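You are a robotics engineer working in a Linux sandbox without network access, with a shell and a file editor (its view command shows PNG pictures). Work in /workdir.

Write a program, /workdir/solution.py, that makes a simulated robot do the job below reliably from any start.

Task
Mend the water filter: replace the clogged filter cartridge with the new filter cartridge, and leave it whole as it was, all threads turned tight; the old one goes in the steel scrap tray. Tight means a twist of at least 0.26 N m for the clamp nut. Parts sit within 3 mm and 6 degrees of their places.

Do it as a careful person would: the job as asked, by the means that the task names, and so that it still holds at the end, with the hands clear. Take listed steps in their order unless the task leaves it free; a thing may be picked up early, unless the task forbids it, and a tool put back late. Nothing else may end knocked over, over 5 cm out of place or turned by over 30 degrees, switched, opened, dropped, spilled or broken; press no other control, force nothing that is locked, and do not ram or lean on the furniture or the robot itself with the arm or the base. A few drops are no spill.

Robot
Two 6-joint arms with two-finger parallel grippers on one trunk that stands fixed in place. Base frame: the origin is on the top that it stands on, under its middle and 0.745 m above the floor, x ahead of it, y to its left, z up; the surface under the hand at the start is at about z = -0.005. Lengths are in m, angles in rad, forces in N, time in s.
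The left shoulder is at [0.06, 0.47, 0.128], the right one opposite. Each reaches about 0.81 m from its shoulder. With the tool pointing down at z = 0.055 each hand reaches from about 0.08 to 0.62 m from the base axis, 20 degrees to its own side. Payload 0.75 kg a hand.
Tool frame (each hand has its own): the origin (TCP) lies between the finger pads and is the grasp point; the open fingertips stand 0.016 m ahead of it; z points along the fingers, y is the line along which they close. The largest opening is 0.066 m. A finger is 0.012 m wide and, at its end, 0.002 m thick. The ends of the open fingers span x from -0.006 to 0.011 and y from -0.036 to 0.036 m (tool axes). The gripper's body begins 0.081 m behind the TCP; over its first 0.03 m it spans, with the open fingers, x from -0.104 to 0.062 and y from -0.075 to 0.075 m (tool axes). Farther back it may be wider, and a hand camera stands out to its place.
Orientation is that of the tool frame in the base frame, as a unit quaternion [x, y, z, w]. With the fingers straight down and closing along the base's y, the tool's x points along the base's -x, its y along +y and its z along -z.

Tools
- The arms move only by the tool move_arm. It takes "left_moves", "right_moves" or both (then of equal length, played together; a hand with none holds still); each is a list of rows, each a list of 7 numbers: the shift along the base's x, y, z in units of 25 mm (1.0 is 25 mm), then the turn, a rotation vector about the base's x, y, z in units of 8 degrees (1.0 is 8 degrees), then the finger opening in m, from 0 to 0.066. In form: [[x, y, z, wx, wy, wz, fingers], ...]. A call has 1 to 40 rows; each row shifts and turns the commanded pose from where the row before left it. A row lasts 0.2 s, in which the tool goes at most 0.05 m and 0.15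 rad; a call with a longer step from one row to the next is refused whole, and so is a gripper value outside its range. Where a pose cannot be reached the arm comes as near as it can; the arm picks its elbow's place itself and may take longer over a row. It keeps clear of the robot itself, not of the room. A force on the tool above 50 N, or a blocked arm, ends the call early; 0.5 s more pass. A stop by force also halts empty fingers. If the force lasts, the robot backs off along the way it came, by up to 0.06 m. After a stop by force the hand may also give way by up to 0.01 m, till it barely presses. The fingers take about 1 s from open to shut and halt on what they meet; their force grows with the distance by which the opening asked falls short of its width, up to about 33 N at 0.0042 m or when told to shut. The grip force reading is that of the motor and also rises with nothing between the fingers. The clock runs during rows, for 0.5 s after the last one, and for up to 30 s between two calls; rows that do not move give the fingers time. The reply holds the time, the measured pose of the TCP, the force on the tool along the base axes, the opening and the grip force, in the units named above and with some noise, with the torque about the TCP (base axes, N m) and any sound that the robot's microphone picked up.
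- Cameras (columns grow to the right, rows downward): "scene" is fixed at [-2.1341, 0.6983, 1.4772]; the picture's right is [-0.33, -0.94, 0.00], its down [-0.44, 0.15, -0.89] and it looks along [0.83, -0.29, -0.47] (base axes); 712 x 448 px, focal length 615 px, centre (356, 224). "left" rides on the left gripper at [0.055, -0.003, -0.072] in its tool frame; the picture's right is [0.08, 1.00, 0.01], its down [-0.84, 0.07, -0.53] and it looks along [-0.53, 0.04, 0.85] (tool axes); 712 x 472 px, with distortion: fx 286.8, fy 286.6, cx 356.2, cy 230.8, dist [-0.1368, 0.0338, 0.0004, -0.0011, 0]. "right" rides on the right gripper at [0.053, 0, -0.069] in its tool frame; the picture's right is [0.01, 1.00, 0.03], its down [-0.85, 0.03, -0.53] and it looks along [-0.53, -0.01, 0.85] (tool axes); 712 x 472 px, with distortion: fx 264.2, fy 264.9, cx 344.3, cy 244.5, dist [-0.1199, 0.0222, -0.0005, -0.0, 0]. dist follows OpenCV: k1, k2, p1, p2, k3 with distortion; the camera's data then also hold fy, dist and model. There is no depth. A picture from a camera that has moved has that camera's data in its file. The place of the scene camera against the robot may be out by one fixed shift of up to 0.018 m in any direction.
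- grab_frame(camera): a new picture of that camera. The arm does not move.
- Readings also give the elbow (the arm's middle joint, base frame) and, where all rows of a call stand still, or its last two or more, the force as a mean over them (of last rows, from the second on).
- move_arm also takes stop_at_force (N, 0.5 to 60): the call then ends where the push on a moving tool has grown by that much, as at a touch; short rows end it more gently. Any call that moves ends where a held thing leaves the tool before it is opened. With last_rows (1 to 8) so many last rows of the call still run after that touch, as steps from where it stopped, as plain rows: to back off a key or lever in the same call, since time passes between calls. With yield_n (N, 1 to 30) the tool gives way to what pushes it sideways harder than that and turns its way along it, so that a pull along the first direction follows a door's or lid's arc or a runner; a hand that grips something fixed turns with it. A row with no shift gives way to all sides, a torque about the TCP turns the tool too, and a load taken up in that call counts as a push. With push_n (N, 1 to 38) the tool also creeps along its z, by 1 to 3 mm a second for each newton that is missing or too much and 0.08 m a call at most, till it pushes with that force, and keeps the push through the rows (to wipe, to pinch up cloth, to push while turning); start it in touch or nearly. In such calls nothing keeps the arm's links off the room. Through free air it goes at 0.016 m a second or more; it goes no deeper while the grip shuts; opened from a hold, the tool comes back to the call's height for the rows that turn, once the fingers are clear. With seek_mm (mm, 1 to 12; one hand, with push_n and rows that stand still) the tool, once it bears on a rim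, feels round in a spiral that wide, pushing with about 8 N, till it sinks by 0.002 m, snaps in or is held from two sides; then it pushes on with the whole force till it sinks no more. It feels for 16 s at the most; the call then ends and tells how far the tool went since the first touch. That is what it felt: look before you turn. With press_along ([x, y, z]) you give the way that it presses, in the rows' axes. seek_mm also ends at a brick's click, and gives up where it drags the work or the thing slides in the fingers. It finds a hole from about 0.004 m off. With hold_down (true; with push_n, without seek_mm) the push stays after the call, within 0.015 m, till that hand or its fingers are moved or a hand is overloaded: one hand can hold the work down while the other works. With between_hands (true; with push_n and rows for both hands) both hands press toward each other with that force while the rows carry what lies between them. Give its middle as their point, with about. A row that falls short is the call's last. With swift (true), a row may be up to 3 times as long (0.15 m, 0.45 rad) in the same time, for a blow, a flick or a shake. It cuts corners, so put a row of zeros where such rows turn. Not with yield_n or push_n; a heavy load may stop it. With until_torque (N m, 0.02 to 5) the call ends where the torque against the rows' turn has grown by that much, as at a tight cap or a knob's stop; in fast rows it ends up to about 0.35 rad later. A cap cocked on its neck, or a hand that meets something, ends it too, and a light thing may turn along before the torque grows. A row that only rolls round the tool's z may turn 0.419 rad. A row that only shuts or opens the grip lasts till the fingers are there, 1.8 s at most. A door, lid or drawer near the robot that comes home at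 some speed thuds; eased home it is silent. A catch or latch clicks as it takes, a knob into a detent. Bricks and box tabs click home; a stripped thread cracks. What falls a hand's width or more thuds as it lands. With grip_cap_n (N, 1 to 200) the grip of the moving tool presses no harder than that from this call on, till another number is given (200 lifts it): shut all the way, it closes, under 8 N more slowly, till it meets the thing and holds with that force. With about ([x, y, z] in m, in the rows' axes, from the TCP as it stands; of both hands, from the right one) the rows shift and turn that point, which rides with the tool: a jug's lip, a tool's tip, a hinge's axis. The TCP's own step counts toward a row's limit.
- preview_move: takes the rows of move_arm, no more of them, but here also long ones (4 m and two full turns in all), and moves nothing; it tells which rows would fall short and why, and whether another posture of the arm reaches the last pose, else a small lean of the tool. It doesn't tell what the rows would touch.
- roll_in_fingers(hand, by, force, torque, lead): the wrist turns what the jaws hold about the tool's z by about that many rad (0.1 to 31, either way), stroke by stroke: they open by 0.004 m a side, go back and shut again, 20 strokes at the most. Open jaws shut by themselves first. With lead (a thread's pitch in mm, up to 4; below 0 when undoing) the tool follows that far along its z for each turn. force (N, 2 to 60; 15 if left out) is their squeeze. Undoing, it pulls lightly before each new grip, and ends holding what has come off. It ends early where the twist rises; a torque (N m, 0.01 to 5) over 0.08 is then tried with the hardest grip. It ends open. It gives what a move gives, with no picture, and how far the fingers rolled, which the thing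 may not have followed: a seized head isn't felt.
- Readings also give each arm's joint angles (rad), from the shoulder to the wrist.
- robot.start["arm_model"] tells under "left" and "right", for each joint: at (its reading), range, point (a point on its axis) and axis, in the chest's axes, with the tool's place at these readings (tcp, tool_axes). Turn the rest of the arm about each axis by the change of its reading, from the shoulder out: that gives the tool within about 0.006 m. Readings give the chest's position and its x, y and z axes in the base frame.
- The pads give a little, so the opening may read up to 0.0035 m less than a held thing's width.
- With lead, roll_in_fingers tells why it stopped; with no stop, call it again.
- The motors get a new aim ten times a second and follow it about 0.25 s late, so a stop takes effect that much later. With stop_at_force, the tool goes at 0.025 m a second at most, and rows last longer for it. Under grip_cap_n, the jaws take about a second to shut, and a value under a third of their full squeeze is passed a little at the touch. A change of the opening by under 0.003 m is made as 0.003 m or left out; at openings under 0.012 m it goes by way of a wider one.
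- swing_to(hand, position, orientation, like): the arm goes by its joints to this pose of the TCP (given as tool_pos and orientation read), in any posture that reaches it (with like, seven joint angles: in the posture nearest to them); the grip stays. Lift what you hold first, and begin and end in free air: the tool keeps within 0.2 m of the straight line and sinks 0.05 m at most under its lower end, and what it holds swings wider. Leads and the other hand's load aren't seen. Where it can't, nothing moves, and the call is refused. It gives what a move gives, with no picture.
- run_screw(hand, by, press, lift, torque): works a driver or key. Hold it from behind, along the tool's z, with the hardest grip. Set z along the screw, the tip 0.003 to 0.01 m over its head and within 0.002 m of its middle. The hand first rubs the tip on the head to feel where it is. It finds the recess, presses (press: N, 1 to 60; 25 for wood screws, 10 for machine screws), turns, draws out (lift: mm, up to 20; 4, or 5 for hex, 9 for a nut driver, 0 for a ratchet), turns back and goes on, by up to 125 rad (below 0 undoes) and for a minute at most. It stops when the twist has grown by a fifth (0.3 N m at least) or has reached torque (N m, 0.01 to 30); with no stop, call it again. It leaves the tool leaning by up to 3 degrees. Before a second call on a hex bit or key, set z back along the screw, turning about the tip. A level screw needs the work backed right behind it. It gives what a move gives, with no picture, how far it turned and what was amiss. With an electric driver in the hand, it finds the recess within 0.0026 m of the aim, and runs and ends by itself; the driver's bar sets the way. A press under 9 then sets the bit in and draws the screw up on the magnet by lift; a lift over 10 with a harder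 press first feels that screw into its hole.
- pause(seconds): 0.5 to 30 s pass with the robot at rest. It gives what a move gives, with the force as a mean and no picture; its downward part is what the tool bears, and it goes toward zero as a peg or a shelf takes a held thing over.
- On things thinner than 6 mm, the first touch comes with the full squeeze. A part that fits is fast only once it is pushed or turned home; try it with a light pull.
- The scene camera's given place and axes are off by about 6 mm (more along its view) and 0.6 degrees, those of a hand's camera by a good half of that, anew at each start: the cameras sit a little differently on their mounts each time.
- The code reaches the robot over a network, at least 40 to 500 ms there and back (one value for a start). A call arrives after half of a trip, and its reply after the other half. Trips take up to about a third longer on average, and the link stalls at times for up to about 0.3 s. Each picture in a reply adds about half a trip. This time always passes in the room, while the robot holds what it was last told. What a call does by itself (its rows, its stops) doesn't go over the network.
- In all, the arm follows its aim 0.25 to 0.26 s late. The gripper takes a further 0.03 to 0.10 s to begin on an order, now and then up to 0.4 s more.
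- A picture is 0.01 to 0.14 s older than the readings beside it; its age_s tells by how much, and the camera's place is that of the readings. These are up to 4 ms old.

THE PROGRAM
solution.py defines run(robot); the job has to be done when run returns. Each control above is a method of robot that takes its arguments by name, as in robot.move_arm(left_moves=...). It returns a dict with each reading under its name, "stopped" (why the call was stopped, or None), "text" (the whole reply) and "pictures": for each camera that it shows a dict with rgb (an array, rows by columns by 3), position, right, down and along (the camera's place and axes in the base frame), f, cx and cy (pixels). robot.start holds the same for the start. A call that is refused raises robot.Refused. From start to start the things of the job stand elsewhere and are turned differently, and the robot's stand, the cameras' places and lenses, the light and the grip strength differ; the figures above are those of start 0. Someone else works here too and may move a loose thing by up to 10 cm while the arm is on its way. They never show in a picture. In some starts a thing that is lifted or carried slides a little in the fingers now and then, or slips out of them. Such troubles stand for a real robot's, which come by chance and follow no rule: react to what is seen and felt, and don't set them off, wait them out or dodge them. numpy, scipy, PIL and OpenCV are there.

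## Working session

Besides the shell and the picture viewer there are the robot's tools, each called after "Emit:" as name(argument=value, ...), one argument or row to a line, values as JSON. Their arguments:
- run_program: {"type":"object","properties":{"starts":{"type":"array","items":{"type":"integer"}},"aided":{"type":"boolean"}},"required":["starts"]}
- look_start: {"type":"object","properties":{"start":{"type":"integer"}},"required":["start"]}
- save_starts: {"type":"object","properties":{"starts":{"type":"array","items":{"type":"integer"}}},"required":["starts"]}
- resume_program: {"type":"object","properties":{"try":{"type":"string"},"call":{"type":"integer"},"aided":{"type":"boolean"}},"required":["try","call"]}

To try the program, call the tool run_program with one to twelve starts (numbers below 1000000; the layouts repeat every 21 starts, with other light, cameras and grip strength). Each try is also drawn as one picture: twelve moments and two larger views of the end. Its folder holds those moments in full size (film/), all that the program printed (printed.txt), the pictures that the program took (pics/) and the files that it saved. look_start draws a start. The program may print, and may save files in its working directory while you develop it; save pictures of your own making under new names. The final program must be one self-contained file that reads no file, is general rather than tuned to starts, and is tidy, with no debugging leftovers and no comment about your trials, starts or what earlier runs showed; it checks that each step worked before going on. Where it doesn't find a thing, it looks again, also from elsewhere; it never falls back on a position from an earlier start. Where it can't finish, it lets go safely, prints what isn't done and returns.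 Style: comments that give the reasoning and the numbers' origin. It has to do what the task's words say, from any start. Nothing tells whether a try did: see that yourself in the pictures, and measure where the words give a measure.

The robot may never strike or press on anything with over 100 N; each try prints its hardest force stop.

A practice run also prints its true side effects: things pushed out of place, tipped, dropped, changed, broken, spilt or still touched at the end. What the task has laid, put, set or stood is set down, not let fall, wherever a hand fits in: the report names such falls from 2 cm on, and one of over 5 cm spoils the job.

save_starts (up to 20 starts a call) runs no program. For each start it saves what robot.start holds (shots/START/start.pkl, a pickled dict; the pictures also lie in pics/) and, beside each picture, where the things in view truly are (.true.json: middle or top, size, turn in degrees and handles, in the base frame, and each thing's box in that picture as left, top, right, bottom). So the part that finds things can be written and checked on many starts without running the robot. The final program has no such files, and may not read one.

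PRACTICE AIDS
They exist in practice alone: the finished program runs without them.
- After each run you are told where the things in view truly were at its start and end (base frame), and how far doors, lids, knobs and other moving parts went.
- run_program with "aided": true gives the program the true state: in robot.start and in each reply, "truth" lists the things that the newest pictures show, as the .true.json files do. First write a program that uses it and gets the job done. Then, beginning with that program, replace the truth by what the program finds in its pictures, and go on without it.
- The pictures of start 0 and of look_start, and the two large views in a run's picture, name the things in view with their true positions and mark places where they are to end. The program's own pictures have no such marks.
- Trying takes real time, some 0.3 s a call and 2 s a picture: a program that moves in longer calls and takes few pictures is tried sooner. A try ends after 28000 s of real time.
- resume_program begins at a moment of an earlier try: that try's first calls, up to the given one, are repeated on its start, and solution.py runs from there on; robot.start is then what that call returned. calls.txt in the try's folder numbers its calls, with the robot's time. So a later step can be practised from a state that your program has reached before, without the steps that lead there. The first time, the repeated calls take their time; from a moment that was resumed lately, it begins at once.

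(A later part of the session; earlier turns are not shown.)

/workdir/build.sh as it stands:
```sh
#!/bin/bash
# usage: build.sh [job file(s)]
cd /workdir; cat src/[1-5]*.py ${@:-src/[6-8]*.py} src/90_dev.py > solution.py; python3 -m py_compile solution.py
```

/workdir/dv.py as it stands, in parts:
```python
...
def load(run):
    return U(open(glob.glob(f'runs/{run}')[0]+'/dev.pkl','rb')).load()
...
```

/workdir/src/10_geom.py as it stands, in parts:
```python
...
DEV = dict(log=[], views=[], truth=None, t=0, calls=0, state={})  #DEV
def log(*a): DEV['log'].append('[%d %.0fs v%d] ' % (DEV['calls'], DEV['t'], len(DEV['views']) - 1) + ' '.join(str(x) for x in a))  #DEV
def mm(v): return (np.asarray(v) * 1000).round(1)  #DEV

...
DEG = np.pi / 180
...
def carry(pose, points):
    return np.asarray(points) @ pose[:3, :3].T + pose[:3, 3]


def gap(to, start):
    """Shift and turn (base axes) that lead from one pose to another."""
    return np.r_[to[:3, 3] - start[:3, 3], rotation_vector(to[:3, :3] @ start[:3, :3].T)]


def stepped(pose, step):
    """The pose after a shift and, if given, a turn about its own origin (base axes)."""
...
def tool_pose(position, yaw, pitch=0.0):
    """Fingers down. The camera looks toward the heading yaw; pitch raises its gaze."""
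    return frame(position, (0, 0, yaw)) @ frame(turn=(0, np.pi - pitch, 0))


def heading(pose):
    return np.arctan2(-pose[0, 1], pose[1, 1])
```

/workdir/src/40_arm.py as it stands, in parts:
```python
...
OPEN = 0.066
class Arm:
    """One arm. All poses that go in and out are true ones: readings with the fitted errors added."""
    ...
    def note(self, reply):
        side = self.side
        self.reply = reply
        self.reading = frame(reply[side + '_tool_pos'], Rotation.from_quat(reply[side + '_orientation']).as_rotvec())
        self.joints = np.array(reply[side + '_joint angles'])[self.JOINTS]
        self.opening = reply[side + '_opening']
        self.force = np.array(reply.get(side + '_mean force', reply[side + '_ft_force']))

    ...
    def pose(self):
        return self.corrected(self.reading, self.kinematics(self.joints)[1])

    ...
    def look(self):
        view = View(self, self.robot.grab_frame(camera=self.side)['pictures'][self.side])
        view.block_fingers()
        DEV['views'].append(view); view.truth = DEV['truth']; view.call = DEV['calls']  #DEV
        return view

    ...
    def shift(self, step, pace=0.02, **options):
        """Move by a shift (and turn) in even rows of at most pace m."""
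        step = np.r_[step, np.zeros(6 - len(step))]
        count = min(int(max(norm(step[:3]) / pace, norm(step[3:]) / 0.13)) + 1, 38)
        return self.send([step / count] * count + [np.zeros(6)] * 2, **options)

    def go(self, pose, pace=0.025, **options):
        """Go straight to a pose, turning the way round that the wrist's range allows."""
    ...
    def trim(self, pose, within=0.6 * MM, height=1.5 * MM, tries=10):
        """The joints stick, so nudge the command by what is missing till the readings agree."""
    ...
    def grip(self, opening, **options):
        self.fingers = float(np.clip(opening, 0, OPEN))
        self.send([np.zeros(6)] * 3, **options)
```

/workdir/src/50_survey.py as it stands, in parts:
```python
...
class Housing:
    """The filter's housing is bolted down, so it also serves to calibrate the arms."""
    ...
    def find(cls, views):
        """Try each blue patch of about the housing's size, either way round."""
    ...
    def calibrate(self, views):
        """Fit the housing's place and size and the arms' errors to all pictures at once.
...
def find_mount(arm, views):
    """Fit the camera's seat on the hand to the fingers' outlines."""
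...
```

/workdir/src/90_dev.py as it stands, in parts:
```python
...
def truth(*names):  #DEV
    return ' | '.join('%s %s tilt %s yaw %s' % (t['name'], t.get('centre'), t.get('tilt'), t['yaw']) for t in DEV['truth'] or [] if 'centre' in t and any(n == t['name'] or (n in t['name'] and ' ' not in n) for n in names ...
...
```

```bash
cd /workdir && cat src/30_view.py src/40_arm.py
```

```text
# ------------------------------------------------------------------- seeing

class View:
    """One picture of a hand camera, with the arm's readings at that moment."""

    def __init__(self, arm, picture):
        self.arm, self.reading, self.joints, self.opening = arm, arm.reading, arm.joints, arm.opening
        self.rgb = np.asarray(picture['rgb'], np.uint8)
        self.focal = np.array([picture['f'], picture.get('fy', picture['f'])])
        self.centre = np.array([picture['cx'], picture['cy']]) - 0.5    # array indices name pixel middles
        self.distortion = picture.get('dist', np.zeros(5))
        axes = np.c_[picture['right'], picture['down'], picture['along']]
        self.told = frame(picture['position'], rotation_vector(axes))
        self.jacobian = arm.kinematics(self.joints)[1]
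        self.covers = []            # (shape, its pose in the camera frame) of things that hide others
        self.blocked = np.zeros(self.rgb.shape[:2], np.uint8)

    def tool(self, errors=None):
        """The true pose of the tool. The camera's data give the reading with more digits."""
        return self.arm.corrected(self.told @ inv(self.arm.told_mount), self.jacobian, errors)

    def camera(self, errors=None):
        return self.tool(errors) @ self.arm.mount(errors)

    def pixels(self, points):
        """Where points of the camera frame are in the picture; far outside, if it can't show them."""
        depth = np.maximum(points[..., 2], 1e-4)
        x, y = np.clip(points[..., 0] / depth, -3, 3), np.clip(points[..., 1] / depth, -3, 3)
        k1, k2, p1, p2, k3 = self.distortion
        r = x * x + y * y
        gain = np.where(r < 3.5, 1 + r * (k1 + r * (k2 + r * k3)), 2)
        bent = np.stack([x * gain + 2 * p1 * x * y + p2 * (r + 2 * x * x),
                         y * gain + 2 * p2 * x * y + p1 * (r + 2 * y * y)], -1)
        return bent * self.focal + self.centre

    def block_fingers(self):
        self.blocked[:] = 0
        for side in (-1, 1):
            hull = Fingers(self.opening).placed(Fingers.HULL, side)
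            points = carry(inv(self.arm.mount()), np.linspace(hull[:, None], hull[None], 9).reshape(-1, 3))
            points = points[norm(points[:, :2], axis=1) < 1.85 * points[:, 2]]
            cv2.fillConvexPoly(self.blocked, cv2.convexHull(self.pixels(points).astype(np.int32)), 1)
        self.blocked = cv2.dilate(self.blocked, np.ones((9, 9), np.uint8))

    def inside(self, pixels):
        height, width = self.blocked.shape
        return np.all((pixels > 3) & (pixels < (width - 4, height - 4)), axis=-1)

    def shows(self, pixels):
        inside = self.inside(pixels)
        column, row = np.moveaxis(np.where(inside[..., None], pixels, 0).astype(int), -1, 0)
        return inside & (self.blocked[row, column] == 0)

    def smooth(self):
        return cv2.GaussianBlur(self.rgb.astype(np.float32), (0, 0), 0.6)

    def colours(self, pixels):
        return cv2.remap(self.smooth, pixels.astype(np.float32), None, cv2.INTER_LINEAR,
                         borderMode=cv2.BORDER_REPLICATE)

    def outline(self, shape, pose):
        """The visible edge points of a shape (pose: in the camera frame), their pixels and normals."""
        rows = shape.outline(inv(pose)[:3, 3])
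        points = carry(pose, rows[:, :3])
        pixels = self.pixels(points)
        along = unit(self.pixels(carry(pose, rows[:, :3] + 1e-4 * rows[:, 3:])) - pixels)
        seen = self.inside(pixels) if isinstance(shape, Fingers) else self.shows(pixels)
        for cover, place in self.covers:
            if cover is not shape:
                back = inv(place)
                seen &= ~cover.hides(carry(back, points), back[:3, 3], 1.5 * MM)
        return rows[seen, :3], pixels[seen], along[seen, ::-1] * (-1, 1)

    def edges(self, pixels, normals, reach):
        """For each point, how far along its normal the clearest edge lies, and its strength."""
        steps = np.arange(-reach - 1, reach + 1.1, 0.5)
        lines = pixels[:, None] + steps[:, None] * normals[:, None]
        beside = normals[:, None, ::-1] * (-1, 1)
        profile = sum(self.colours(lines + k * beside) for k in (-1, 0, 1)) / 3
        slope = norm(profile[:, 2:] - profile[:, :-2], axis=2)
        before, here, after, steps = slope[:, :-2], slope[:, 1:-1], slope[:, 2:], steps[2:-2]
        peaks = here * ((here >= before) & (here >= after))
        best = np.arange(len(pixels)), np.argmax(peaks * np.exp(-0.5 * (steps / reach) ** 2), axis=1)
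        bend = np.minimum(before[best] - 2 * here[best] + after[best], -1e-6)
        return steps[best[1]] + 0.25 * np.clip((before[best] - after[best]) / bend, -1, 1), peaks[best]

    def edge_maps(self, border):
        """For eight directions: how much of an edge with that normal lies at or beside each pixel."""
        soft = cv2.GaussianBlur(self.smooth, (0, 0), 0.8)
        dx, dy = cv2.Sobel(soft, -1, 1, 0, scale=1 / 8), cv2.Sobel(soft, -1, 0, 1, scale=1 / 8)
        xx, xy, yy = (dx * dx).sum(2), (dx * dy).sum(2), (dy * dy).sum(2)
        maps = []
        for angle in np.arange(8) * np.pi / 8:
            c, s = float(np.cos(angle)), float(np.sin(angle))
            across = np.abs(c * c * xx + 2 * c * s * xy + s * s * yy)
            edge = np.clip((np.sqrt(across) - 1.5 * np.sqrt(np.abs(xx + yy - across))) / 8, 0, 1)
            edge = cv2.GaussianBlur(cv2.dilate(edge, np.ones((3, 3))), (0, 0), 1.2)
            edge[self.blocked > 0] = 0.2        # what is hidden speaks neither for nor against
            maps.append(np.pad(edge, border, constant_values=0.2))
        return maps

    def slide(self, shape, poses, reach):
        """Slide the outlines of several guesses over the picture, by up to reach pixels.
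        Gives the best score (0 to 1) and that guess, swung round the camera to where it matched."""
        maps = self.edge_maps(reach)
        best = 0.0, poses[0]
        for pose in poses:
            points, pixels, normals = self.outline(shape, pose)
            if len(points) < 20:
                continue
            kinds = np.round(np.arctan2(normals[:, 1], normals[:, 0]) * 8 / np.pi).astype(int) % 8
            score = sum(maps[kind][row:row + 2 * reach + 1, column:column + 2 * reach + 1]
                        for (column, row), kind in zip(np.round(pixels).astype(int), kinds)) / len(points)
            if score.max() > best[0]:
                shift = np.array(np.unravel_index(score.argmax(), score.shape))[::-1] - reach
                middle = carry(pose, points).mean(0)
                old, new = unit(middle), self.ray(self.pixels(middle) + shift)
                best = score.max(), frame(turn=np.cross(old, new)) @ pose
        return best

    def ray(self, pixel):
        point = np.r_[(pixel - self.centre) / self.focal, 1]
        for _ in range(8):
            point[:2] += (pixel - self.pixels(point)) / self.focal
        return unit(point)


Fit = collections.namedtuple('Fit', 'values support count')


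def fit(sightings, poses, start, spread, reaches=(6, 4, 3, 2), prior=None, guesses=None):
    """Adjust some values till the shapes' outlines lie on the pictures' edges.

    sightings: pairs of view and shape. poses(values): each shape's pose in its camera frame.
    The values are drawn toward `prior` as far as `spread` says. Edges are sought within each
    of the reaches (pixels) in turn, at first round the `guesses` if there are any.
    Support is, for each sighting, the share of its outline that found an edge."""
    values, spread = np.array(start, float), np.array(spread, float)
    prior = values.copy() if prior is None else prior
    for reach in reaches:
        matches = []
        for (view, shape), pose in zip(sightings, guesses or poses(values)):
            points, pixels, normals = view.outline(shape, pose)
            shift, strength = view.edges(pixels, normals, reach) if len(points) else np.zeros((2, 0))
            matches.append((view, points, pixels + shift[:, None] * normals, normals, strength > 3))
        found = np.concatenate([match[4] for match in matches])

        def misses(trial):
            return np.concatenate([((view.pixels(carry(pose, points)) - edge) * normals).sum(1)
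                                   for (view, points, edge, normals, _), pose in zip(matches, poses(trial))])

        # Gauss-Newton. Edges far from the outline belong to something else and count little.
        for tolerance in (50, 10, 3) if guesses else (reach / 3, reach / 4):
            miss = misses(values)
            slopes = np.array([misses(values + step) - miss for step in np.diag(spread * 1e-3)]) * 1e3
            weighted = slopes * found / (1 + (miss / tolerance) ** 2)
            values -= spread * np.linalg.solve(weighted @ slopes.T + np.eye(len(values)),
                                               weighted @ miss + (values - prior) / spread)
        guesses = None
    counts = [len(match[1]) for match in matches]
    hits = np.split(found & (np.abs(misses(values)) < 1), np.cumsum(counts)[:-1])
    return Fit(values, np.array([hit.sum() / max(len(hit), 1) for hit in hits]), np.array(counts))


# --------------------------------------------------------------------- arms

OPEN = 0.066


class Arm:
    """One arm. All poses that go in and out are true ones: readings with the fitted errors added."""
    JOINTS = [0, 1, 3, 4, 5, 6]                 # the third of the seven readings is no joint
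    # What may be wrong, and by about how much: the six joints' zeros (rad), their sag (rad for
    # each m of lever), and the camera's place (m) and turn (rad) on its bracket.
    ERROR_SPREAD = np.r_[0.015, 0.015, 0.015, 0.04, 0.04, 0.04, 0.01, 0.01, 0.01, 0.01,
                         0.002, 0.002, 0.004, 0.005, 0.005, 0.005]

    def __init__(self, robot, side):
        self.robot, self.side = robot, side
        self.sign = 1 if side == 'left' else -1
        model = robot.start['arm_model'][side]
        self.chest = frame(robot.start['chest position'])
        self.zero, self.limits, self.points, self.axes = (
            np.array(model[key])[self.JOINTS] for key in ('at', 'range', 'point', 'axis'))
        self.tool_at_zero = frame(model['tcp'], rotation_vector(np.transpose(model['tool_axes'])))
        self.shoulder = carry(self.chest, self.points[1])
        self.errors = np.zeros(len(self.ERROR_SPREAD))
        self.note(robot.start)
        self.command, self.fingers = self.reading, OPEN
        self.first_view = View(self, robot.start['pictures'][side])
        self.told_mount = inv(self.reading) @ self.first_view.told

    def note(self, reply):
        side = self.side
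        self.reply = reply
        self.reading = frame(reply[side + '_tool_pos'], Rotation.from_quat(reply[side + '_orientation']).as_rotvec())
        self.joints = np.array(reply[side + '_joint angles'])[self.JOINTS]
        self.opening = reply[side + '_opening']
        self.force = np.array(reply.get(side + '_mean force', reply[side + '_ft_force']))

    def kinematics(self, joints):
        """The tool's pose, its Jacobian and a point on each joint's axis."""
        pose, axes, points = self.chest, [], []
        for axis, point, angle in zip(self.axes, self.points, joints - self.zero):
            axes.append(pose[:3, :3] @ axis)
            points.append(carry(pose, point))
            turn = frame(turn=axis * angle)
            turn[:3, 3] = point - turn[:3, :3] @ point
            pose = pose @ turn
        pose = pose @ self.tool_at_zero
        return pose, np.c_[np.cross(axes, pose[:3, 3] - points), axes].T, np.array(points)

    def corrected(self, reading, jacobian, errors=None):
        errors = self.errors if errors is None else errors
        # The Jacobian's third row is the lever with which weight at the tool turns each joint.
        angles = errors[:6] - np.r_[0, errors[6:10], 0] * jacobian[2]
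        pose = reading
        for column, angle in zip(jacobian.T[::-1], angles[::-1]):
            pivot = reading[:3, 3] + np.cross(column[3:], column[:3])
            turn = frame(turn=column[3:] * angle)
            turn[:3, 3] = pivot - turn[:3, :3] @ pivot
            pose = turn @ pose
        return pose

    def mount(self, errors=None):
        """The camera's pose in the tool frame."""
        errors = self.errors if errors is None else errors
        return self.told_mount @ frame(errors[10:13], errors[13:16])

    @property
    def pose(self):
        return self.corrected(self.reading, self.kinematics(self.joints)[1])

    def posture(self, pose):
        """The joint readings at which the tool truly has this pose, or None if it is out of reach."""
        away = pose[:2, 3] - self.shoulder[:2]
        bearing = np.arctan2(away[1], away[0])
        joints = np.array([-self.sign * bearing, 0.2, 1.5, 0, 1.4, self.sign * wrapped(heading(pose) - bearing)])
        for _ in range(25):
            reading, jacobian, _ = self.kinematics(joints)
            miss = gap(pose, self.corrected(reading, jacobian))
            if norm(miss) < 1e-4:
                inside = np.all((joints > self.limits[:, 0] + 0.05) & (joints < self.limits[:, 1] - 0.05))
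                return joints if inside and joints[2] > 0.5 else None    # at 0.2 the elbow is straight
            step = np.linalg.solve(jacobian.T @ jacobian + 1e-5 * np.eye(6), jacobian.T @ miss)
            joints = joints + step / max(1, 2 * np.abs(step).max())
        return None

    def look(self):
        view = View(self, self.robot.grab_frame(camera=self.side)['pictures'][self.side])
        view.block_fingers()
        DEV['views'].append(view); view.truth = DEV['truth']; view.call = DEV['calls']  #DEV
        return view

    def send(self, steps, **options):
        """Play shifts and turns (m, rad) as rows, keeping track of the commanded pose."""
        rows = [[*(step[:3] / 0.025), *(step[3:] / (8 * DEG)), self.fingers] for step in steps]
        reply = self.robot.move_arm(**{self.side + '_moves': np.array(rows).tolist()}, **options)
        self.note(reply)
        for step in steps:
            self.command = stepped(self.command, step)
        lag = gap(self.command, self.reading)
        if reply['stopped'] or norm(lag[:3]) > 0.025 or norm(lag[3:]) > 6 * DEG:
            log('  resync', self.side, reply['stopped'], mm(lag[:3]), (lag[3:] / DEG).round(1), extra(reply))  #DEV
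            self.command = self.reading         # the robot, too, goes on from where it got to
        return reply['stopped']

    def shift(self, step, pace=0.02, **options):
        """Move by a shift (and turn) in even rows of at most pace m."""
        step = np.r_[step, np.zeros(6 - len(step))]
        count = min(int(max(norm(step[:3]) / pace, norm(step[3:]) / 0.13)) + 1, 38)
        return self.send([step / count] * count + [np.zeros(6)] * 2, **options)

    def go(self, pose, pace=0.025, **options):
        """Go straight to a pose, turning the way round that the wrist's range allows."""
        joints = self.posture(pose)
        if joints is None:
            raise Trouble('the %s hand cannot reach %s' % (self.side, pose[:3, 3].round(3)))
        target, start = self.kinematics(joints)[0], self.command
        spin = self.sign * ((joints[5] - joints[0]) - (self.joints[5] - self.joints[0]))
        rest = gap(stepped(target, (0, 0, 0, 0, 0, -spin)), start)
        count = int(max(norm(rest[:3]) / pace, (abs(spin) + norm(rest[3:])) / 0.13)) + 1
        way = [stepped(stepped(start, rest * t), (0, 0, 0, 0, 0, spin * t)) for t in np.linspace(0, 1, count + 1)]
        steps = [gap(b, a) for a, b in zip(way, way[1:])] + [np.zeros(6)] * 2
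        for first in range(0, len(steps), 40):
            stopped = self.send(steps[first:first + 40], **options)
            if stopped:
                return stopped
        return None

    def trim(self, pose, within=0.6 * MM, height=1.5 * MM, tries=10):
        """The joints stick, so nudge the command by what is missing till the readings agree."""
        for _ in range(tries):
            miss = gap(pose, self.pose)
            if norm(miss[:2]) < within and abs(miss[2]) < height and norm(miss[3:5]) < 0.5 * DEG:
                break
            miss[2] *= abs(miss[2]) > height / 2
            miss[3:] *= norm(miss[3:5]) > 0.3 * DEG
            self.send([np.clip(0.8 * miss, -0.02, 0.02)])
        miss = gap(pose, self.pose); log('  trim', _, mm(miss[:3]), (miss[3:] / DEG).round(1))  #DEV

    def grip(self, opening, **options):
        self.fingers = float(np.clip(opening, 0, OPEN))
        self.send([np.zeros(6)] * 3, **options)
```

```bash
cd /workdir && cat src/50_survey.py src/90_dev.py exp1.py dv.py mont.py
```

```text
# ------------------------------------------------------- the filter's housing

def flat_picture(view, height, xs, ys):
    """The picture as it would lie on a level plane, and where on that plane it shows anything."""
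    x, y = np.meshgrid(xs, ys, indexing='ij')
    pixels = view.pixels(carry(inv(view.camera()), np.stack([x, y, np.full_like(x, height)], -1)))
    return view.colours(pixels), view.shows(pixels)


class Housing:
    """The filter's housing is bolted down, so it also serves to calibrate the arms."""

    def __init__(self, values):
        self.values = np.array(values, float)        # x, y, z, yaw, scale

    @staticmethod
    def placed(values):
        return frame(values[:3], (0, 0, values[3]), values[4])

    @property
    def pose(self):
        return self.placed(self.values)

    @property
    def scale(self):
        return self.values[4]

    @property
    def table(self):
        return self.values[2] - HOUSING_HEIGHT * self.scale

    def match(self, view, reach):
        """The whole filter's pose in the camera frame, when the camera's place is only roughly known."""
        back = inv(view.camera())
        guesses = [back @ self.placed(self.values + (0, 0, lift, turn * DEG, 0))
                   for turn in range(-9, 10, 3) for lift in (-0.015, 0, 0.015)]
        score, pose = view.slide(WHOLE, guesses, reach)
        result = fit([(view, WHOLE)], lambda v: [pose @ frame(v[:3], v[3:])], np.zeros(6),
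                     [0.02] * 3 + [0.08] * 3, (8, 6, 4, 3, 2))
        good = result.support[0] if result.count[0] > 150 else 0
        return good, pose @ frame(result.values[:3], result.values[3:])

    @classmethod
    def find(cls, views):
        """Try each blue patch of about the housing's size, either way round."""
        cell = 2 * MM
        xs, ys = np.arange(-0.05, 0.55, cell), np.arange(-0.5, 0.5, cell)
        best = 0.6, None
        for view in views:
            colours, seen = flat_picture(view, HOUSING_HEIGHT, xs, ys)
            red, green, blue = np.moveaxis(cv2.blur(colours, (3, 3)), -1, 0)
            patch = (seen & (np.maximum(blue, green) > 1.15 * red + 2)).astype(np.uint8)
            patch = cv2.morphologyEx(patch, cv2.MORPH_OPEN, np.ones((3, 3)))
            for contour in cv2.findContours(patch, cv2.RETR_EXTERNAL, cv2.CHAIN_APPROX_SIMPLE)[0]:
                corners = cv2.boxPoints(cv2.minAreaRect(contour))[:, ::-1] * cell + (xs[0], ys[0])
                short, long = sorted((corners[1] - corners[0], corners[2] - corners[1]), key=norm)
                if not (0.16 < norm(long) < 0.27 and 0.08 < norm(short) < 0.16):
                    continue
                for way in (unit(long), -unit(long)):
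                    # The rod stands 40 mm from the middle of the top.
                    guess = cls([*(corners.mean(0) - 0.04 * way), HOUSING_HEIGHT, np.arctan2(way[1], way[0]), 1])
                    support, pose = guess.match(view, 30)
                    log('housing guess', guess.values, support)  #DEV
                    if support > best[0]:
                        pose = view.camera() @ pose
                        best = support, cls([*pose[:3, 3], np.arctan2(pose[1, 0], pose[0, 0]), 1])
            if best[0] > 0.75:
                break
        return best[1]

    def calibrate(self, views):
        """Fit the housing's place and size and the arms' errors to all pictures at once.
        The fingers' own outlines tell how each camera sits on its hand."""
        arms = list(dict.fromkeys(view.arm for view in views))
        matches = [(view, *self.match(view, 50)) for view in views]
        log('match', [round(m[1], 2) for m in matches])  #DEV
        matches = [(view, pose) for view, support, pose in matches if support > 0.6]
        hands = [view for arm in arms for view in [v for v in views if v.arm is arm][:3]]

        def poses(values):
            errors = dict(zip(arms, np.split(values[5:], len(arms))))
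            return ([inv(view.camera(errors[view.arm])) @ self.placed(values) for view, _ in matches]
                    + [inv(view.arm.mount(errors[view.arm])) for view in hands])

        start = np.concatenate([self.values] + [arm.errors for arm in arms])
        result = fit([(view, WHOLE) for view, _ in matches] + [(view, Fingers(view.opening)) for view in hands],
                     poses, start, np.r_[0.05, 0.05, 0.05, 0.2, 0.1, np.tile(Arm.ERROR_SPREAD, len(arms))],
                     (2, 3, 2, 2), np.r_[self.values, 0 * start[5:]],
                     [pose for _, pose in matches] + poses(start)[len(matches):])
        self.values = result.values[:5]
        for arm, errors in zip(arms, np.split(result.values[5:], len(arms))):
            arm.errors = errors
            log('cal', arm.side, (errors[:10] / DEG).round(2), mm(errors[10:13]), (errors[13:] / DEG).round(2))  #DEV
        log('housing', self.values, result.support.round(2))  #DEV
        return [view for (view, _), support in zip(matches, result.support) if support > 0.55]


def find_mount(arm, views):
    """Fit the camera's seat on the hand to the fingers' outlines."""
    def poses(values):
        return [inv(arm.mount(np.r_[arm.errors[:10], values]))] * len(views)

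    sightings = [(view, Fingers(view.opening)) for view in views]
    result = fit(sightings, poses, arm.errors[10:], Arm.ERROR_SPREAD[10:], (25, 18, 12, 8, 5, 3, 2))
    arm.errors[10:] = result.values
    log('mount', arm.side, mm(result.values[:3]), (result.values[3:] / DEG).round(2), result.support.round(2))  #DEV
    for view in views:
        view.block_fingers()


def extra(r): return {k: v for k, v in r.items() if not k.startswith(('left_', 'right_', 'chest', 'left joints', 'right joints')) and k not in ('text', 'time', 'truth', 'pictures', 'stopped')}  #DEV
def truth(*names):  #DEV
    return ' | '.join('%s %s tilt %s yaw %s' % (t['name'], t.get('centre'), t.get('tilt'), t['yaw']) for t in DEV['truth'] or [] if 'centre' in t and any(n == t['name'] or (n in t['name'] and ' ' not in n) for n in names))  #DEV
class Spy:  #DEV
    def __init__(s, robot): s.r = robot; s.start = robot.start; s.Refused = robot.Refused; DEV['truth'] = robot.start.get('truth')  #DEV
    def __getattr__(s, name):  #DEV
        if name.startswith('__') or name == 'r': raise AttributeError(name)  #DEV
        def call(**k):  #DEV
            r = getattr(s.r, name)(**k); DEV['calls'] += name != 'preview_move'; DEV['t'] = r.get('time', DEV['t']); DEV['truth'] = r.get('truth', DEV['truth'])  #DEV
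            if name != 'grab_frame' and extra(r): log('   >', name, r['stopped'], extra(r))  #DEV
            return r  #DEV
        return call  #DEV
    def __getstate__(s): return {}  #DEV
def _vs(v):  #DEV
    d = {k: x for k, x in v.__dict__.items() if k not in ('smooth', 'rgb', 'blocked')}; d['png'] = cv2.imencode('.png', v.rgb)[1]; d['bl'] = cv2.imencode('.png', v.blocked)[1]; return d  #DEV
def _vl(v, d):  #DEV
    v.rgb = cv2.imdecode(d.pop('png'), 1); v.blocked = cv2.imdecode(d.pop('bl'), 0); v.__dict__.update(d)  #DEV
View.__getstate__ = _vs; View.__setstate__ = _vl  #DEV
_run = run  #DEV
def run(robot):  #DEV
    t0 = time.process_time()  #DEV
    try: _run(Spy(robot))  #DEV
    except Exception: log(traceback.format_exc()); print(traceback.format_exc()[-600:])  #DEV
    log('cpu', time.process_time() - t0)  #DEV
    open('log.txt', 'w').write('\n'.join(DEV['log']) + '\n')  #DEV
    import io, sys  #DEV
    class P(pickle.Pickler):  #DEV
        def persistent_id(s, o): return o.__name__ if isinstance(o, type) and globals().get(o.__name__) is o and o.__name__ != 'Rotation' else None  #DEV
    with open('dev.pkl', 'wb') as f: P(f, 4).dump(dict(views=DEV['views'], state=DEV['state']))  #DEV
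SURVEY = ((0.24, 0.28, 0.32, 0, 0), (0.10, 0.26, 0.33, 0, 0), (0.15, 0.08, 0.31, 0, 0), (0.27, 0.11, 0.30, -60, 0),
          (0.22, 0.10, 0.31, -160, 0), (0.20, 0.28, 0.31, -90, 0))
def survey(robot):
    L, R = Arm(robot, 'left'), Arm(robot, 'right')
    views = []
    L.go(tool_pose((0.24, 0.28, 0.32), 0))
    for arm in (R, L):
        mine = []
        for x, y, z, yaw, pitch in SURVEY:
            arm.go(tool_pose((x, y * arm.sign, z), yaw * DEG * arm.sign, pitch * DEG), 0.035)
            mine.append(arm.look())
        find_mount(arm, mine)
        views = mine + views
    H = Housing.find(views)
    good = H.calibrate(views)
    top = carry(H.pose, (0, 0, 0.112))
    for d, yaw, pitch in (((0, 0.02, 0.06), -100, 0), ((0, 0, 0.1), -50, 0), ((-0.02, 0, 0.05), 10, 0)):
        L.go(tool_pose((top[0], top[1], max(L.pose[2, 3], top[2] + 0.05)), heading(L.pose)))
        L.go(tool_pose(top + d, yaw * DEG, pitch * DEG))
        good.append(L.look())
    H.calibrate(good)
    log(truth('bowl'), [t['foot_top_z'] for t in DEV['truth'] if 'foot_top_z' in t])
    DEV['state'].update(H=H, L=L, R=R)
    return L, R, H
def run(robot):
    survey(robot)
import pickle,sys,glob
import solution as S
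from solution import *
from mont import mont
class U(pickle.Unpickler):
    def persistent_load(s,n): return getattr(S,n,type(n,(),{}))
def load(run):
    return U(open(glob.glob(f'runs/{run}')[0]+'/dev.pkl','rb')).load()
def draw(view,items,k=2,crop=None,gamma=1):
    im=cv2.resize((255*(view.rgb[:,:,::-1]/255.)**gamma).astype('u1'),None,fx=k,fy=k,interpolation=cv2.INTER_CUBIC)
    for j,(shape,pose) in enumerate(items):
        for p in view.outline(shape,pose)[1]: cv2.circle(im,tuple(np.round((p+.5)*k-.5).astype(int)),1,[(0,255,0),(255,0,255),(0,255,255)][j%3],-1)
    if crop: x,y,w,h=[int(a*k) for a in crop];im=im[y:y+h,x:x+w]
    return im
import sys,cv2,numpy as np
def mont(files,out,cols=2,scale=1.0):
    ims=[cv2.imread(f) if isinstance(f,str) else f for f in files]
    h=max(i.shape[0] for i in ims);w=max(i.shape[1] for i in ims)
    rows=(len(ims)+cols-1)//cols
    M=np.zeros((rows*h,cols*w,3),np.uint8)
    for k,i in enumerate(ims):
        i=i.copy()
        if isinstance(files[k],str): cv2.putText(i,files[k][-32:],(5,i.shape[0]-8),0,0.5,(0,255,0),1)
        M[k//cols*h:k//cols*h+i.shape[0],k%cols*w:k%cols*w+i.shape[1]]=i
    if scale!=1: M=cv2.resize(M,None,fx=scale,fy=scale,interpolation=cv2.INTER_AREA if scale<1 else cv2.INTER_CUBIC)
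    cv2.imwrite(out,M)
if __name__=='__main__':
    mont(sys.argv[4:],sys.argv[1],int(sys.argv[2]),float(sys.argv[3]))
```

```bash
cd /workdir && ls runs runs/005_start2 runs/005_start2/pics; cat runs/005_start2/log.txt; nproc; free -g; python3 -c "
import dv
d=dv.load('005_start2')
import json
for t in d['views'][-1].truth: print(t)
"; python3 mont.py v/a.png 3 0.7 $(ls runs/005_start2/pics/*left.png | tail -6)
```

```text
runs:
002_start0
003_start0
003_start1
003_start7
004_start1
005_start19
005_start2
005_start3
005_start4
005_start5
005_start8

runs/005_start2:
calls.txt
dev.pkl
film
film.png
log.txt
pics
printed.txt
solution.py

runs/005_start2/pics:
000_left.json
000_left.png
000_right.json
000_right.png
000_scene.json
000_scene.png
003_right.json
003_right.png
006_right.json
006_right.png
009_right.json
009_right.png
011_right.json
011_right.png
014_right.json
014_right.png
016_right.json
016_right.png
019_left.json
019_left.png
021_left.json
021_left.png
024_left.json
024_left.png
026_left.json
026_left.png
029_left.json
029_left.png
031_left.json
031_left.png
035_left.json
035_left.png
039_left.json
039_left.png
043_left.json
043_left.png
[13 24s v5] mount right [ 0.5 -0.1  2.6] [-0.11 -0.22  0.09] [0.99 1.   0.98 0.99 0.98 0.98]
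[25 46s v11] mount left [-2.4  0.6 -8.7] [-0.07  0.47  0.15] [1. 1. 1. 1. 1. 1.]
[25 46s v11] housing guess [0.168  0.107  0.046  1.5708 1.    ] 0.5370370370370371
[25 46s v11] housing guess [ 0.168   0.187   0.046  -1.5708  1.    ] 0.5338645418326693
[25 46s v11] housing guess [0.1579 0.0893 0.046  1.6491 1.    ] 0.375968992248062
[25 46s v11] housing guess [ 0.1517  0.169   0.046  -1.4925  1.    ] 0.89272030651341
[25 46s v11] match [np.float64(0.9), np.float64(0.9), np.float64(0.92), np.float64(0.68), np.float64(0.96), np.float64(0.88), 0, 0, np.float64(0.67), 0, 0, np.float64(0.83)]
[25 46s v11] cal left [-2.43 -0.62  0.75  1.49  1.27  2.17  0.7   0.11  0.03 -0.01] [-1.8  0.8 -8.8] [0.1  0.17 0.19]
[25 46s v11] cal right [-0.5   1.02  0.9  -2.56 -2.06  0.82 -0.31  0.13 -0.   -0.01] [0.2 0.  2.6] [-0.02 -0.07  0.1 ]
[25 46s v11] housing [ 0.1524  0.1837  0.04   -1.42    0.985 ] [0.79 0.9  0.9  0.91 0.95 0.84 0.58 0.77 1.   1.   1.   0.99 1.   0.99]
[34 65s v14] match [np.float64(0.9), np.float64(0.89), np.float64(0.92), 0, np.float64(0.95), np.float64(0.87), np.float64(0.75), np.float64(0.82), np.float64(0.88), np.float64(0.89), np.float64(0.87)]
[34 65s v14] cal left [-1.14 -0.5   0.14  1.47  1.76  2.13  0.73 -0.11  0.22 -0.12] [-1.8  0.7 -8.9] [0.04 0.18 0.17]
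[34 65s v14] cal right [ 0.64  0.07  0.18 -2.63  0.19  2.49 -0.67  0.04 -0.   -0.01] [0.1 0.  2.6] [-0.    0.01  0.1 ]
[34 65s v14] housing [ 0.1465  0.1815  0.0434 -1.4441  0.9822] [0.73 0.89 0.9  0.95 0.82 0.85 0.84 0.85 0.79 0.81 1.   1.   1.   0.99 0.98]
[34 65s v14] filter bowl [0.15, 0.182, 0.08] tilt 0 yaw -83.0 [[-0.003, 0.051], [0.096, 0.112], [0.042, 0.118], [0.118, 0.131], [0.133, 0.153], [0.042, 0.096], [-0.003, 0.104], [-0.003, 0.026], [-0.003, 0.248]]
[34 65s v14] cpu 6.347083722
2
               total        used        free      shared  buff/cache   available
Mem:               3           0           3           0           0           3
Swap:              0           0           0
{'name': 'filter cartridge', 'centre': [0.163, -0.042, 0.024], 'size': [0.043, 0.043, 0.054], 'yaw': -36.0, 'tilt': 0, 'foot_top_z': [-0.003, 0.051]}
{'name': 'baffle disc', 'centre': [0.15, 0.182, 0.104], 'size': [0.041, 0.041, 0.016], 'yaw': -83.0, 'tilt': 0, 'foot_top_z': [0.096, 0.112]}
{'name': 'filter bowl', 'centre': [0.15, 0.182, 0.08], 'size': [0.057, 0.057, 0.076], 'yaw': -83.0, 'tilt': 0, 'foot_top_z': [0.042, 0.118]}
{'name': 'sealing collar', 'centre': [0.15, 0.182, 0.124], 'size': [0.028, 0.028, 0.013], 'yaw': -83.0, 'tilt': 0, 'foot_top_z': [0.118, 0.131]}
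{'name': 'clamp nut', 'centre': [0.15, 0.182, 0.143], 'size': [0.035, 0.035, 0.02], 'yaw': -113.0, 'tilt': 0, 'foot_top_z': [0.133, 0.153]}
{'name': 'clogged filter cartridge', 'centre': [0.15, 0.182, 0.069], 'size': [0.043, 0.043, 0.054], 'yaw': -83.0, 'tilt': 0, 'foot_top_z': [0.042, 0.096]}
{'name': 'steel scrap tray', 'top': [0.275, -0.313, 0.001], 'size': [0.116, 0.098], 'yaw': -68.0}
{'name': 'rose wax refill', 'centre': [0.296, 0.297, 0.05], 'size': [0.052, 0.026, 0.107], 'yaw': -131.0, 'tilt': 0, 'foot_top_z': [-0.003, 0.104]}
{'name': 'steel scrap tray', 'centre': [0.275, -0.313, 0.011], 'size': [0.125, 0.108, 0.029], 'yaw': -68.0, 'tilt': 0, 'foot_top_z': [-0.003, 0.026]}
{'name': 'leaflet', 'centre': [0.468, -0.423, 0.122], 'size': [0.397, 0.182, 0.251], 'yaw': -86.0, 'tilt': 0, 'foot_top_z': [-0.003, 0.248]}
```

View /workdir/v/a.png

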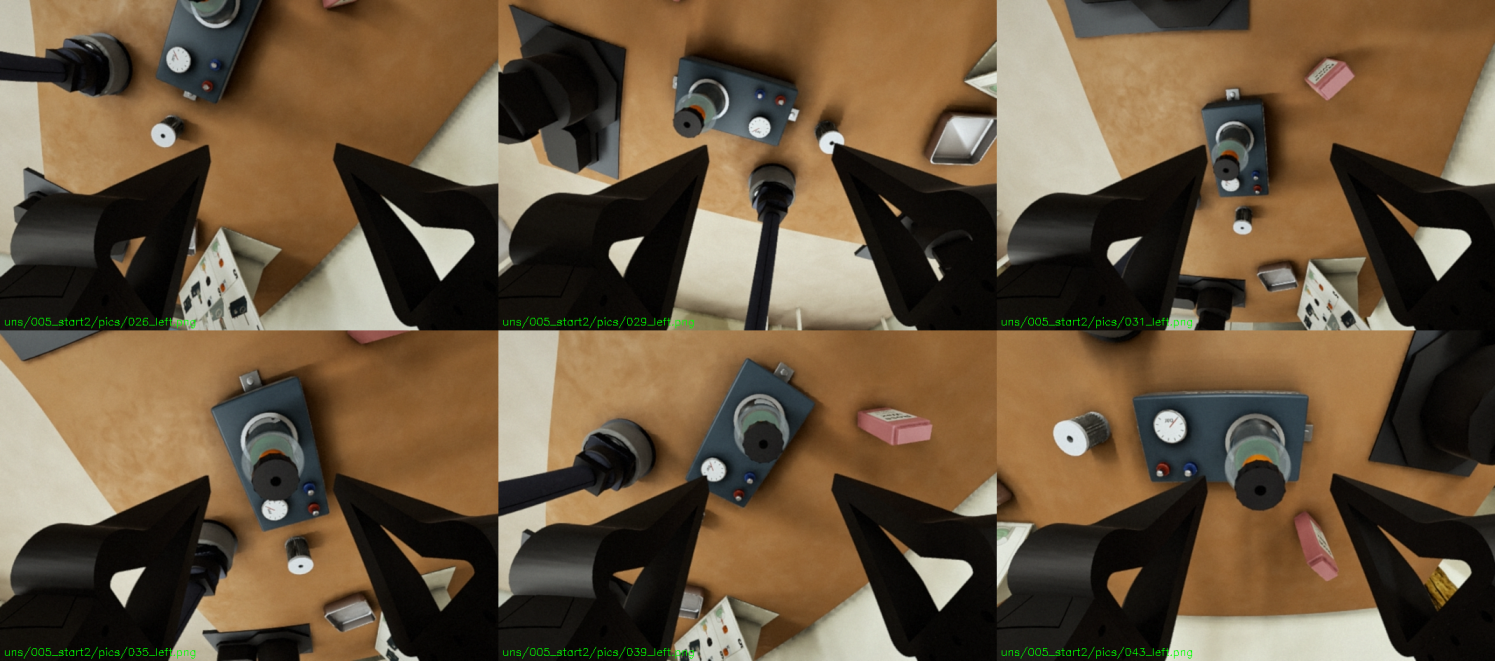

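```bash
cd /workdir && cat > expc.py <<'EOF'
SURVEY = ((0.24, 0.28, 0.32, 0, 0), (0.10, 0.26, 0.33, 0, 0), (0.15, 0.08, 0.31, 0, 0), (0.27, 0.11, 0.30, -60, 0),
          (0.22, 0.10, 0.31, -160, 0), (0.20, 0.28, 0.31, -90, 0))
def survey(robot):
    L, R = Arm(robot, 'left'), Arm(robot, 'right')
    R.go(tool_pose((0.2, -0.28, 0.34), 0))
    views = []
    for x, y, z, yaw, pitch in SURVEY:
        L.go(tool_pose((x, y, z), yaw * DEG, pitch * DEG), 0.035)
        views.append(L.look())
    find_mount(L, views)
    H = Housing.find(views)
    good = H.calibrate(views)
    top = carry(H.pose, (0, 0, 0.112))
    for d, yaw, pitch in (((0, 0.02, 0.06), -100, 0), ((0, 0, 0.1), -50, 0), ((0, 0, 0.03), 0, 0)):
        L.go(tool_pose((top[0], top[1], max(L.pose[2, 3], top[2] + 0.05)), heading(L.pose)))
        L.go(tool_pose(top + d, yaw * DEG, pitch * DEG))
        good.append(L.look())
    H.calibrate(good)
    log(truth('bowl'), [t['foot_top_z'] for t in DEV['truth'] if 'foot_top_z' in t])
    DEV['state'].update(H=H, L=L, R=R)
    return L, R, H
def st(arm, tag=''):
    r = arm.reply; s = arm.side
    log(tag, 'pos', mm(arm.pose[:3, 3]), 'tilt', (arm.pose[:2, 2] / DEG).round(1), 'yaw', round(heading(arm.pose) / DEG), 'lag', mm(gap(arm.command, arm.reading)[:3]), 'F', arm.force, 'T', r[s + '_wrist_torque'], 'open', mm(arm.opening), 'grip', r[s + '_grasp_force'], r['stopped'])
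EOF
cat > exp2.py <<'EOF'
def run(robot):
    L, R, H = survey(robot)
    s = H.scale
    axis = lambda h: carry(H.pose, (0, 0, h))
    spots = [(0.27, 0.12), (0.33, 0.08), (0.39, 0.13), (0.27, 0.04), (0.33, -0.01)]
    # name, foot, tip above foot, width, x offset
    for (name, foot, tip, width, dx), spot in zip((('nut', 0.091, 0.003, 0.036, 0), ('collar', 0.077, 0.003, 0.028, 0.002), ('bowl', 0, 0.050, 0.058, 0.002),
                                       ('baffle', 0.055, 0.0075, 0.024, 0.002), ('clogged', 0, 0.030, 0.044, 0.002)), spots):
        log('=====', name)
        L.fingers = min(OPEN, width + 0.02)
        off = np.array([dx, 0, 0])
        L.go(tool_pose(axis(0.112) + off + (0, 0, 0.03), 0)); L.trim(tool_pose(axis(0.112) + off + (0, 0, 0.03), 0)); L.look()
        grasp = tool_pose(axis(foot + tip) + off + (0, 0, 0.016), 0)
        L.go(stepped(grasp, (0, 0, 0.03)), 0.01); L.trim(stepped(grasp, (0, 0, 0.03))); L.look()
        L.shift((0, 0, -0.024), 0.005); st(L, 'down'); L.trim(grasp); st(L, 'trimmed'); L.look()
        L.grip(0); st(L, 'shut'); L.look(); log(truth(name))
        if name == 'nut':
            for k in range(4):
                r = robot.roll_in_fingers(hand='left', by=-12, force=25, lead=-1.25)
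                L.note(r); L.command = L.reading; st(L, 'rolled'); log(r['text']); L.look(); log(truth(name))
                if L.reply['left_grasp_force'] > 5: break
        up = axis(0.115)[2] - axis(foot)[2] + grasp[2, 3] - L.pose[2, 3]
        n = int(up / 0.02) + 1
        for k in range(n):
            L.shift((0, 0, up / n), 0.005, stop_at_force=25); st(L, 'up')
        L.look(); log(truth(name))
        L.shift((0, 0, 0.02), 0.01); L.look()
        z = L.pose[2, 3]
        L.go(tool_pose((*spot, z), 0)); L.look()
        put = tool_pose((*spot, H.table + tip * s + 0.016), 0)
        L.go(stepped(put, (0, 0, 0.02)), 0.015); L.trim(stepped(put, (0, 0, 0.012)), 0.003); st(L, 'over'); L.look(); log(truth(name))
        for k in range(6):
            L.shift((0, 0, -0.003), 0.002); st(L, 'sink')
        L.look(); log(truth(name))
        L.grip(min(OPEN, width + 0.02)); st(L, 'open'); L.look(); log(truth(name))
        L.shift((0, 0, 0.05), 0.01); L.look()
        L.go(tool_pose((*spot, 0.21), 0))
EOF
./build.sh expc.py exp2.py
```

```text
(no output)
```

Emit:
run_program(
  starts=[2],
  aided=true,
)

```text
start 2: the program ran to its end; ended at 654 s after 222 calls; force stops 0; side effects: cool old is still touched; picture: runs/006_start2/film.png
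truly, at the start (base frame, m): filter cartridge middle [0.163, -0.042, 0.024], turned -36.0 degrees; baffle disc middle [0.15, 0.182, 0.104], turned -83.0 degrees; filter bowl middle [0.15, 0.182, 0.08], turned -83.0 degrees; sealing collar middle [0.15, 0.182, 0.124], turned -83.0 degrees; clamp nut middle [0.15, 0.182, 0.143], turned -113.0 degrees; clogged filter cartridge middle [0.15, 0.182, 0.069], turned -83.0 degrees; steel scrap tray top [0.275, -0.313, 0.001], turned -68.0 degrees; rose wax refill middle [0.296, 0.297, 0.05], turned -131.0 degrees; steel scrap tray middle [0.275, -0.313, 0.011], turned -68.0 degrees
truly, at the end (base frame, m): filter cartridge middle [0.163, -0.042, 0.024], turned -36.0 degrees; baffle disc middle [0.278, 0.039, 0.005], turned -84.0 degrees; filter bowl middle [0.397, 0.134, 0.035], turned -83.0 degrees; sealing collar middle [0.34, 0.082, 0.003], turned -67.0 degrees; clamp nut middle [0.284, 0.119, 0.007], turned 25.0 degrees; clogged filter cartridge middle [0.149, 0.182, 0.196], turned -84.0 degrees; steel scrap tray top [0.275, -0.313, 0.001], turned -68.0 degrees; rose wax refill middle [0.296, 0.297, 0.05], turned -131.0 degrees; steel scrap tray middle [0.275, -0.313, 0.011], turned -68.0 degrees; leaflet middle [0.468, -0.423, 0.122], turned -86.0 degrees
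Traceback (most recent call last):
  File "solution.py", line 714, in run
    try: _run(Spy(robot))  #DEV
         ~~~~^^^^^^^^^^^^
  File "solution.py", line 684, in run
    L.go(tool_pose((*spot, z), 0)); L.look()
    ~~~~^^^^^^^^^^^^^^^^^^^^^^^^^^
  File "solution.py", line 493, in go
    raise Trouble('the %s hand cannot reach %s' % (self.side, pose[:3, 3].round(3)))
<run_path>.Trouble: the left hand cannot reach [ 0.33  -0.01   0.214]
```

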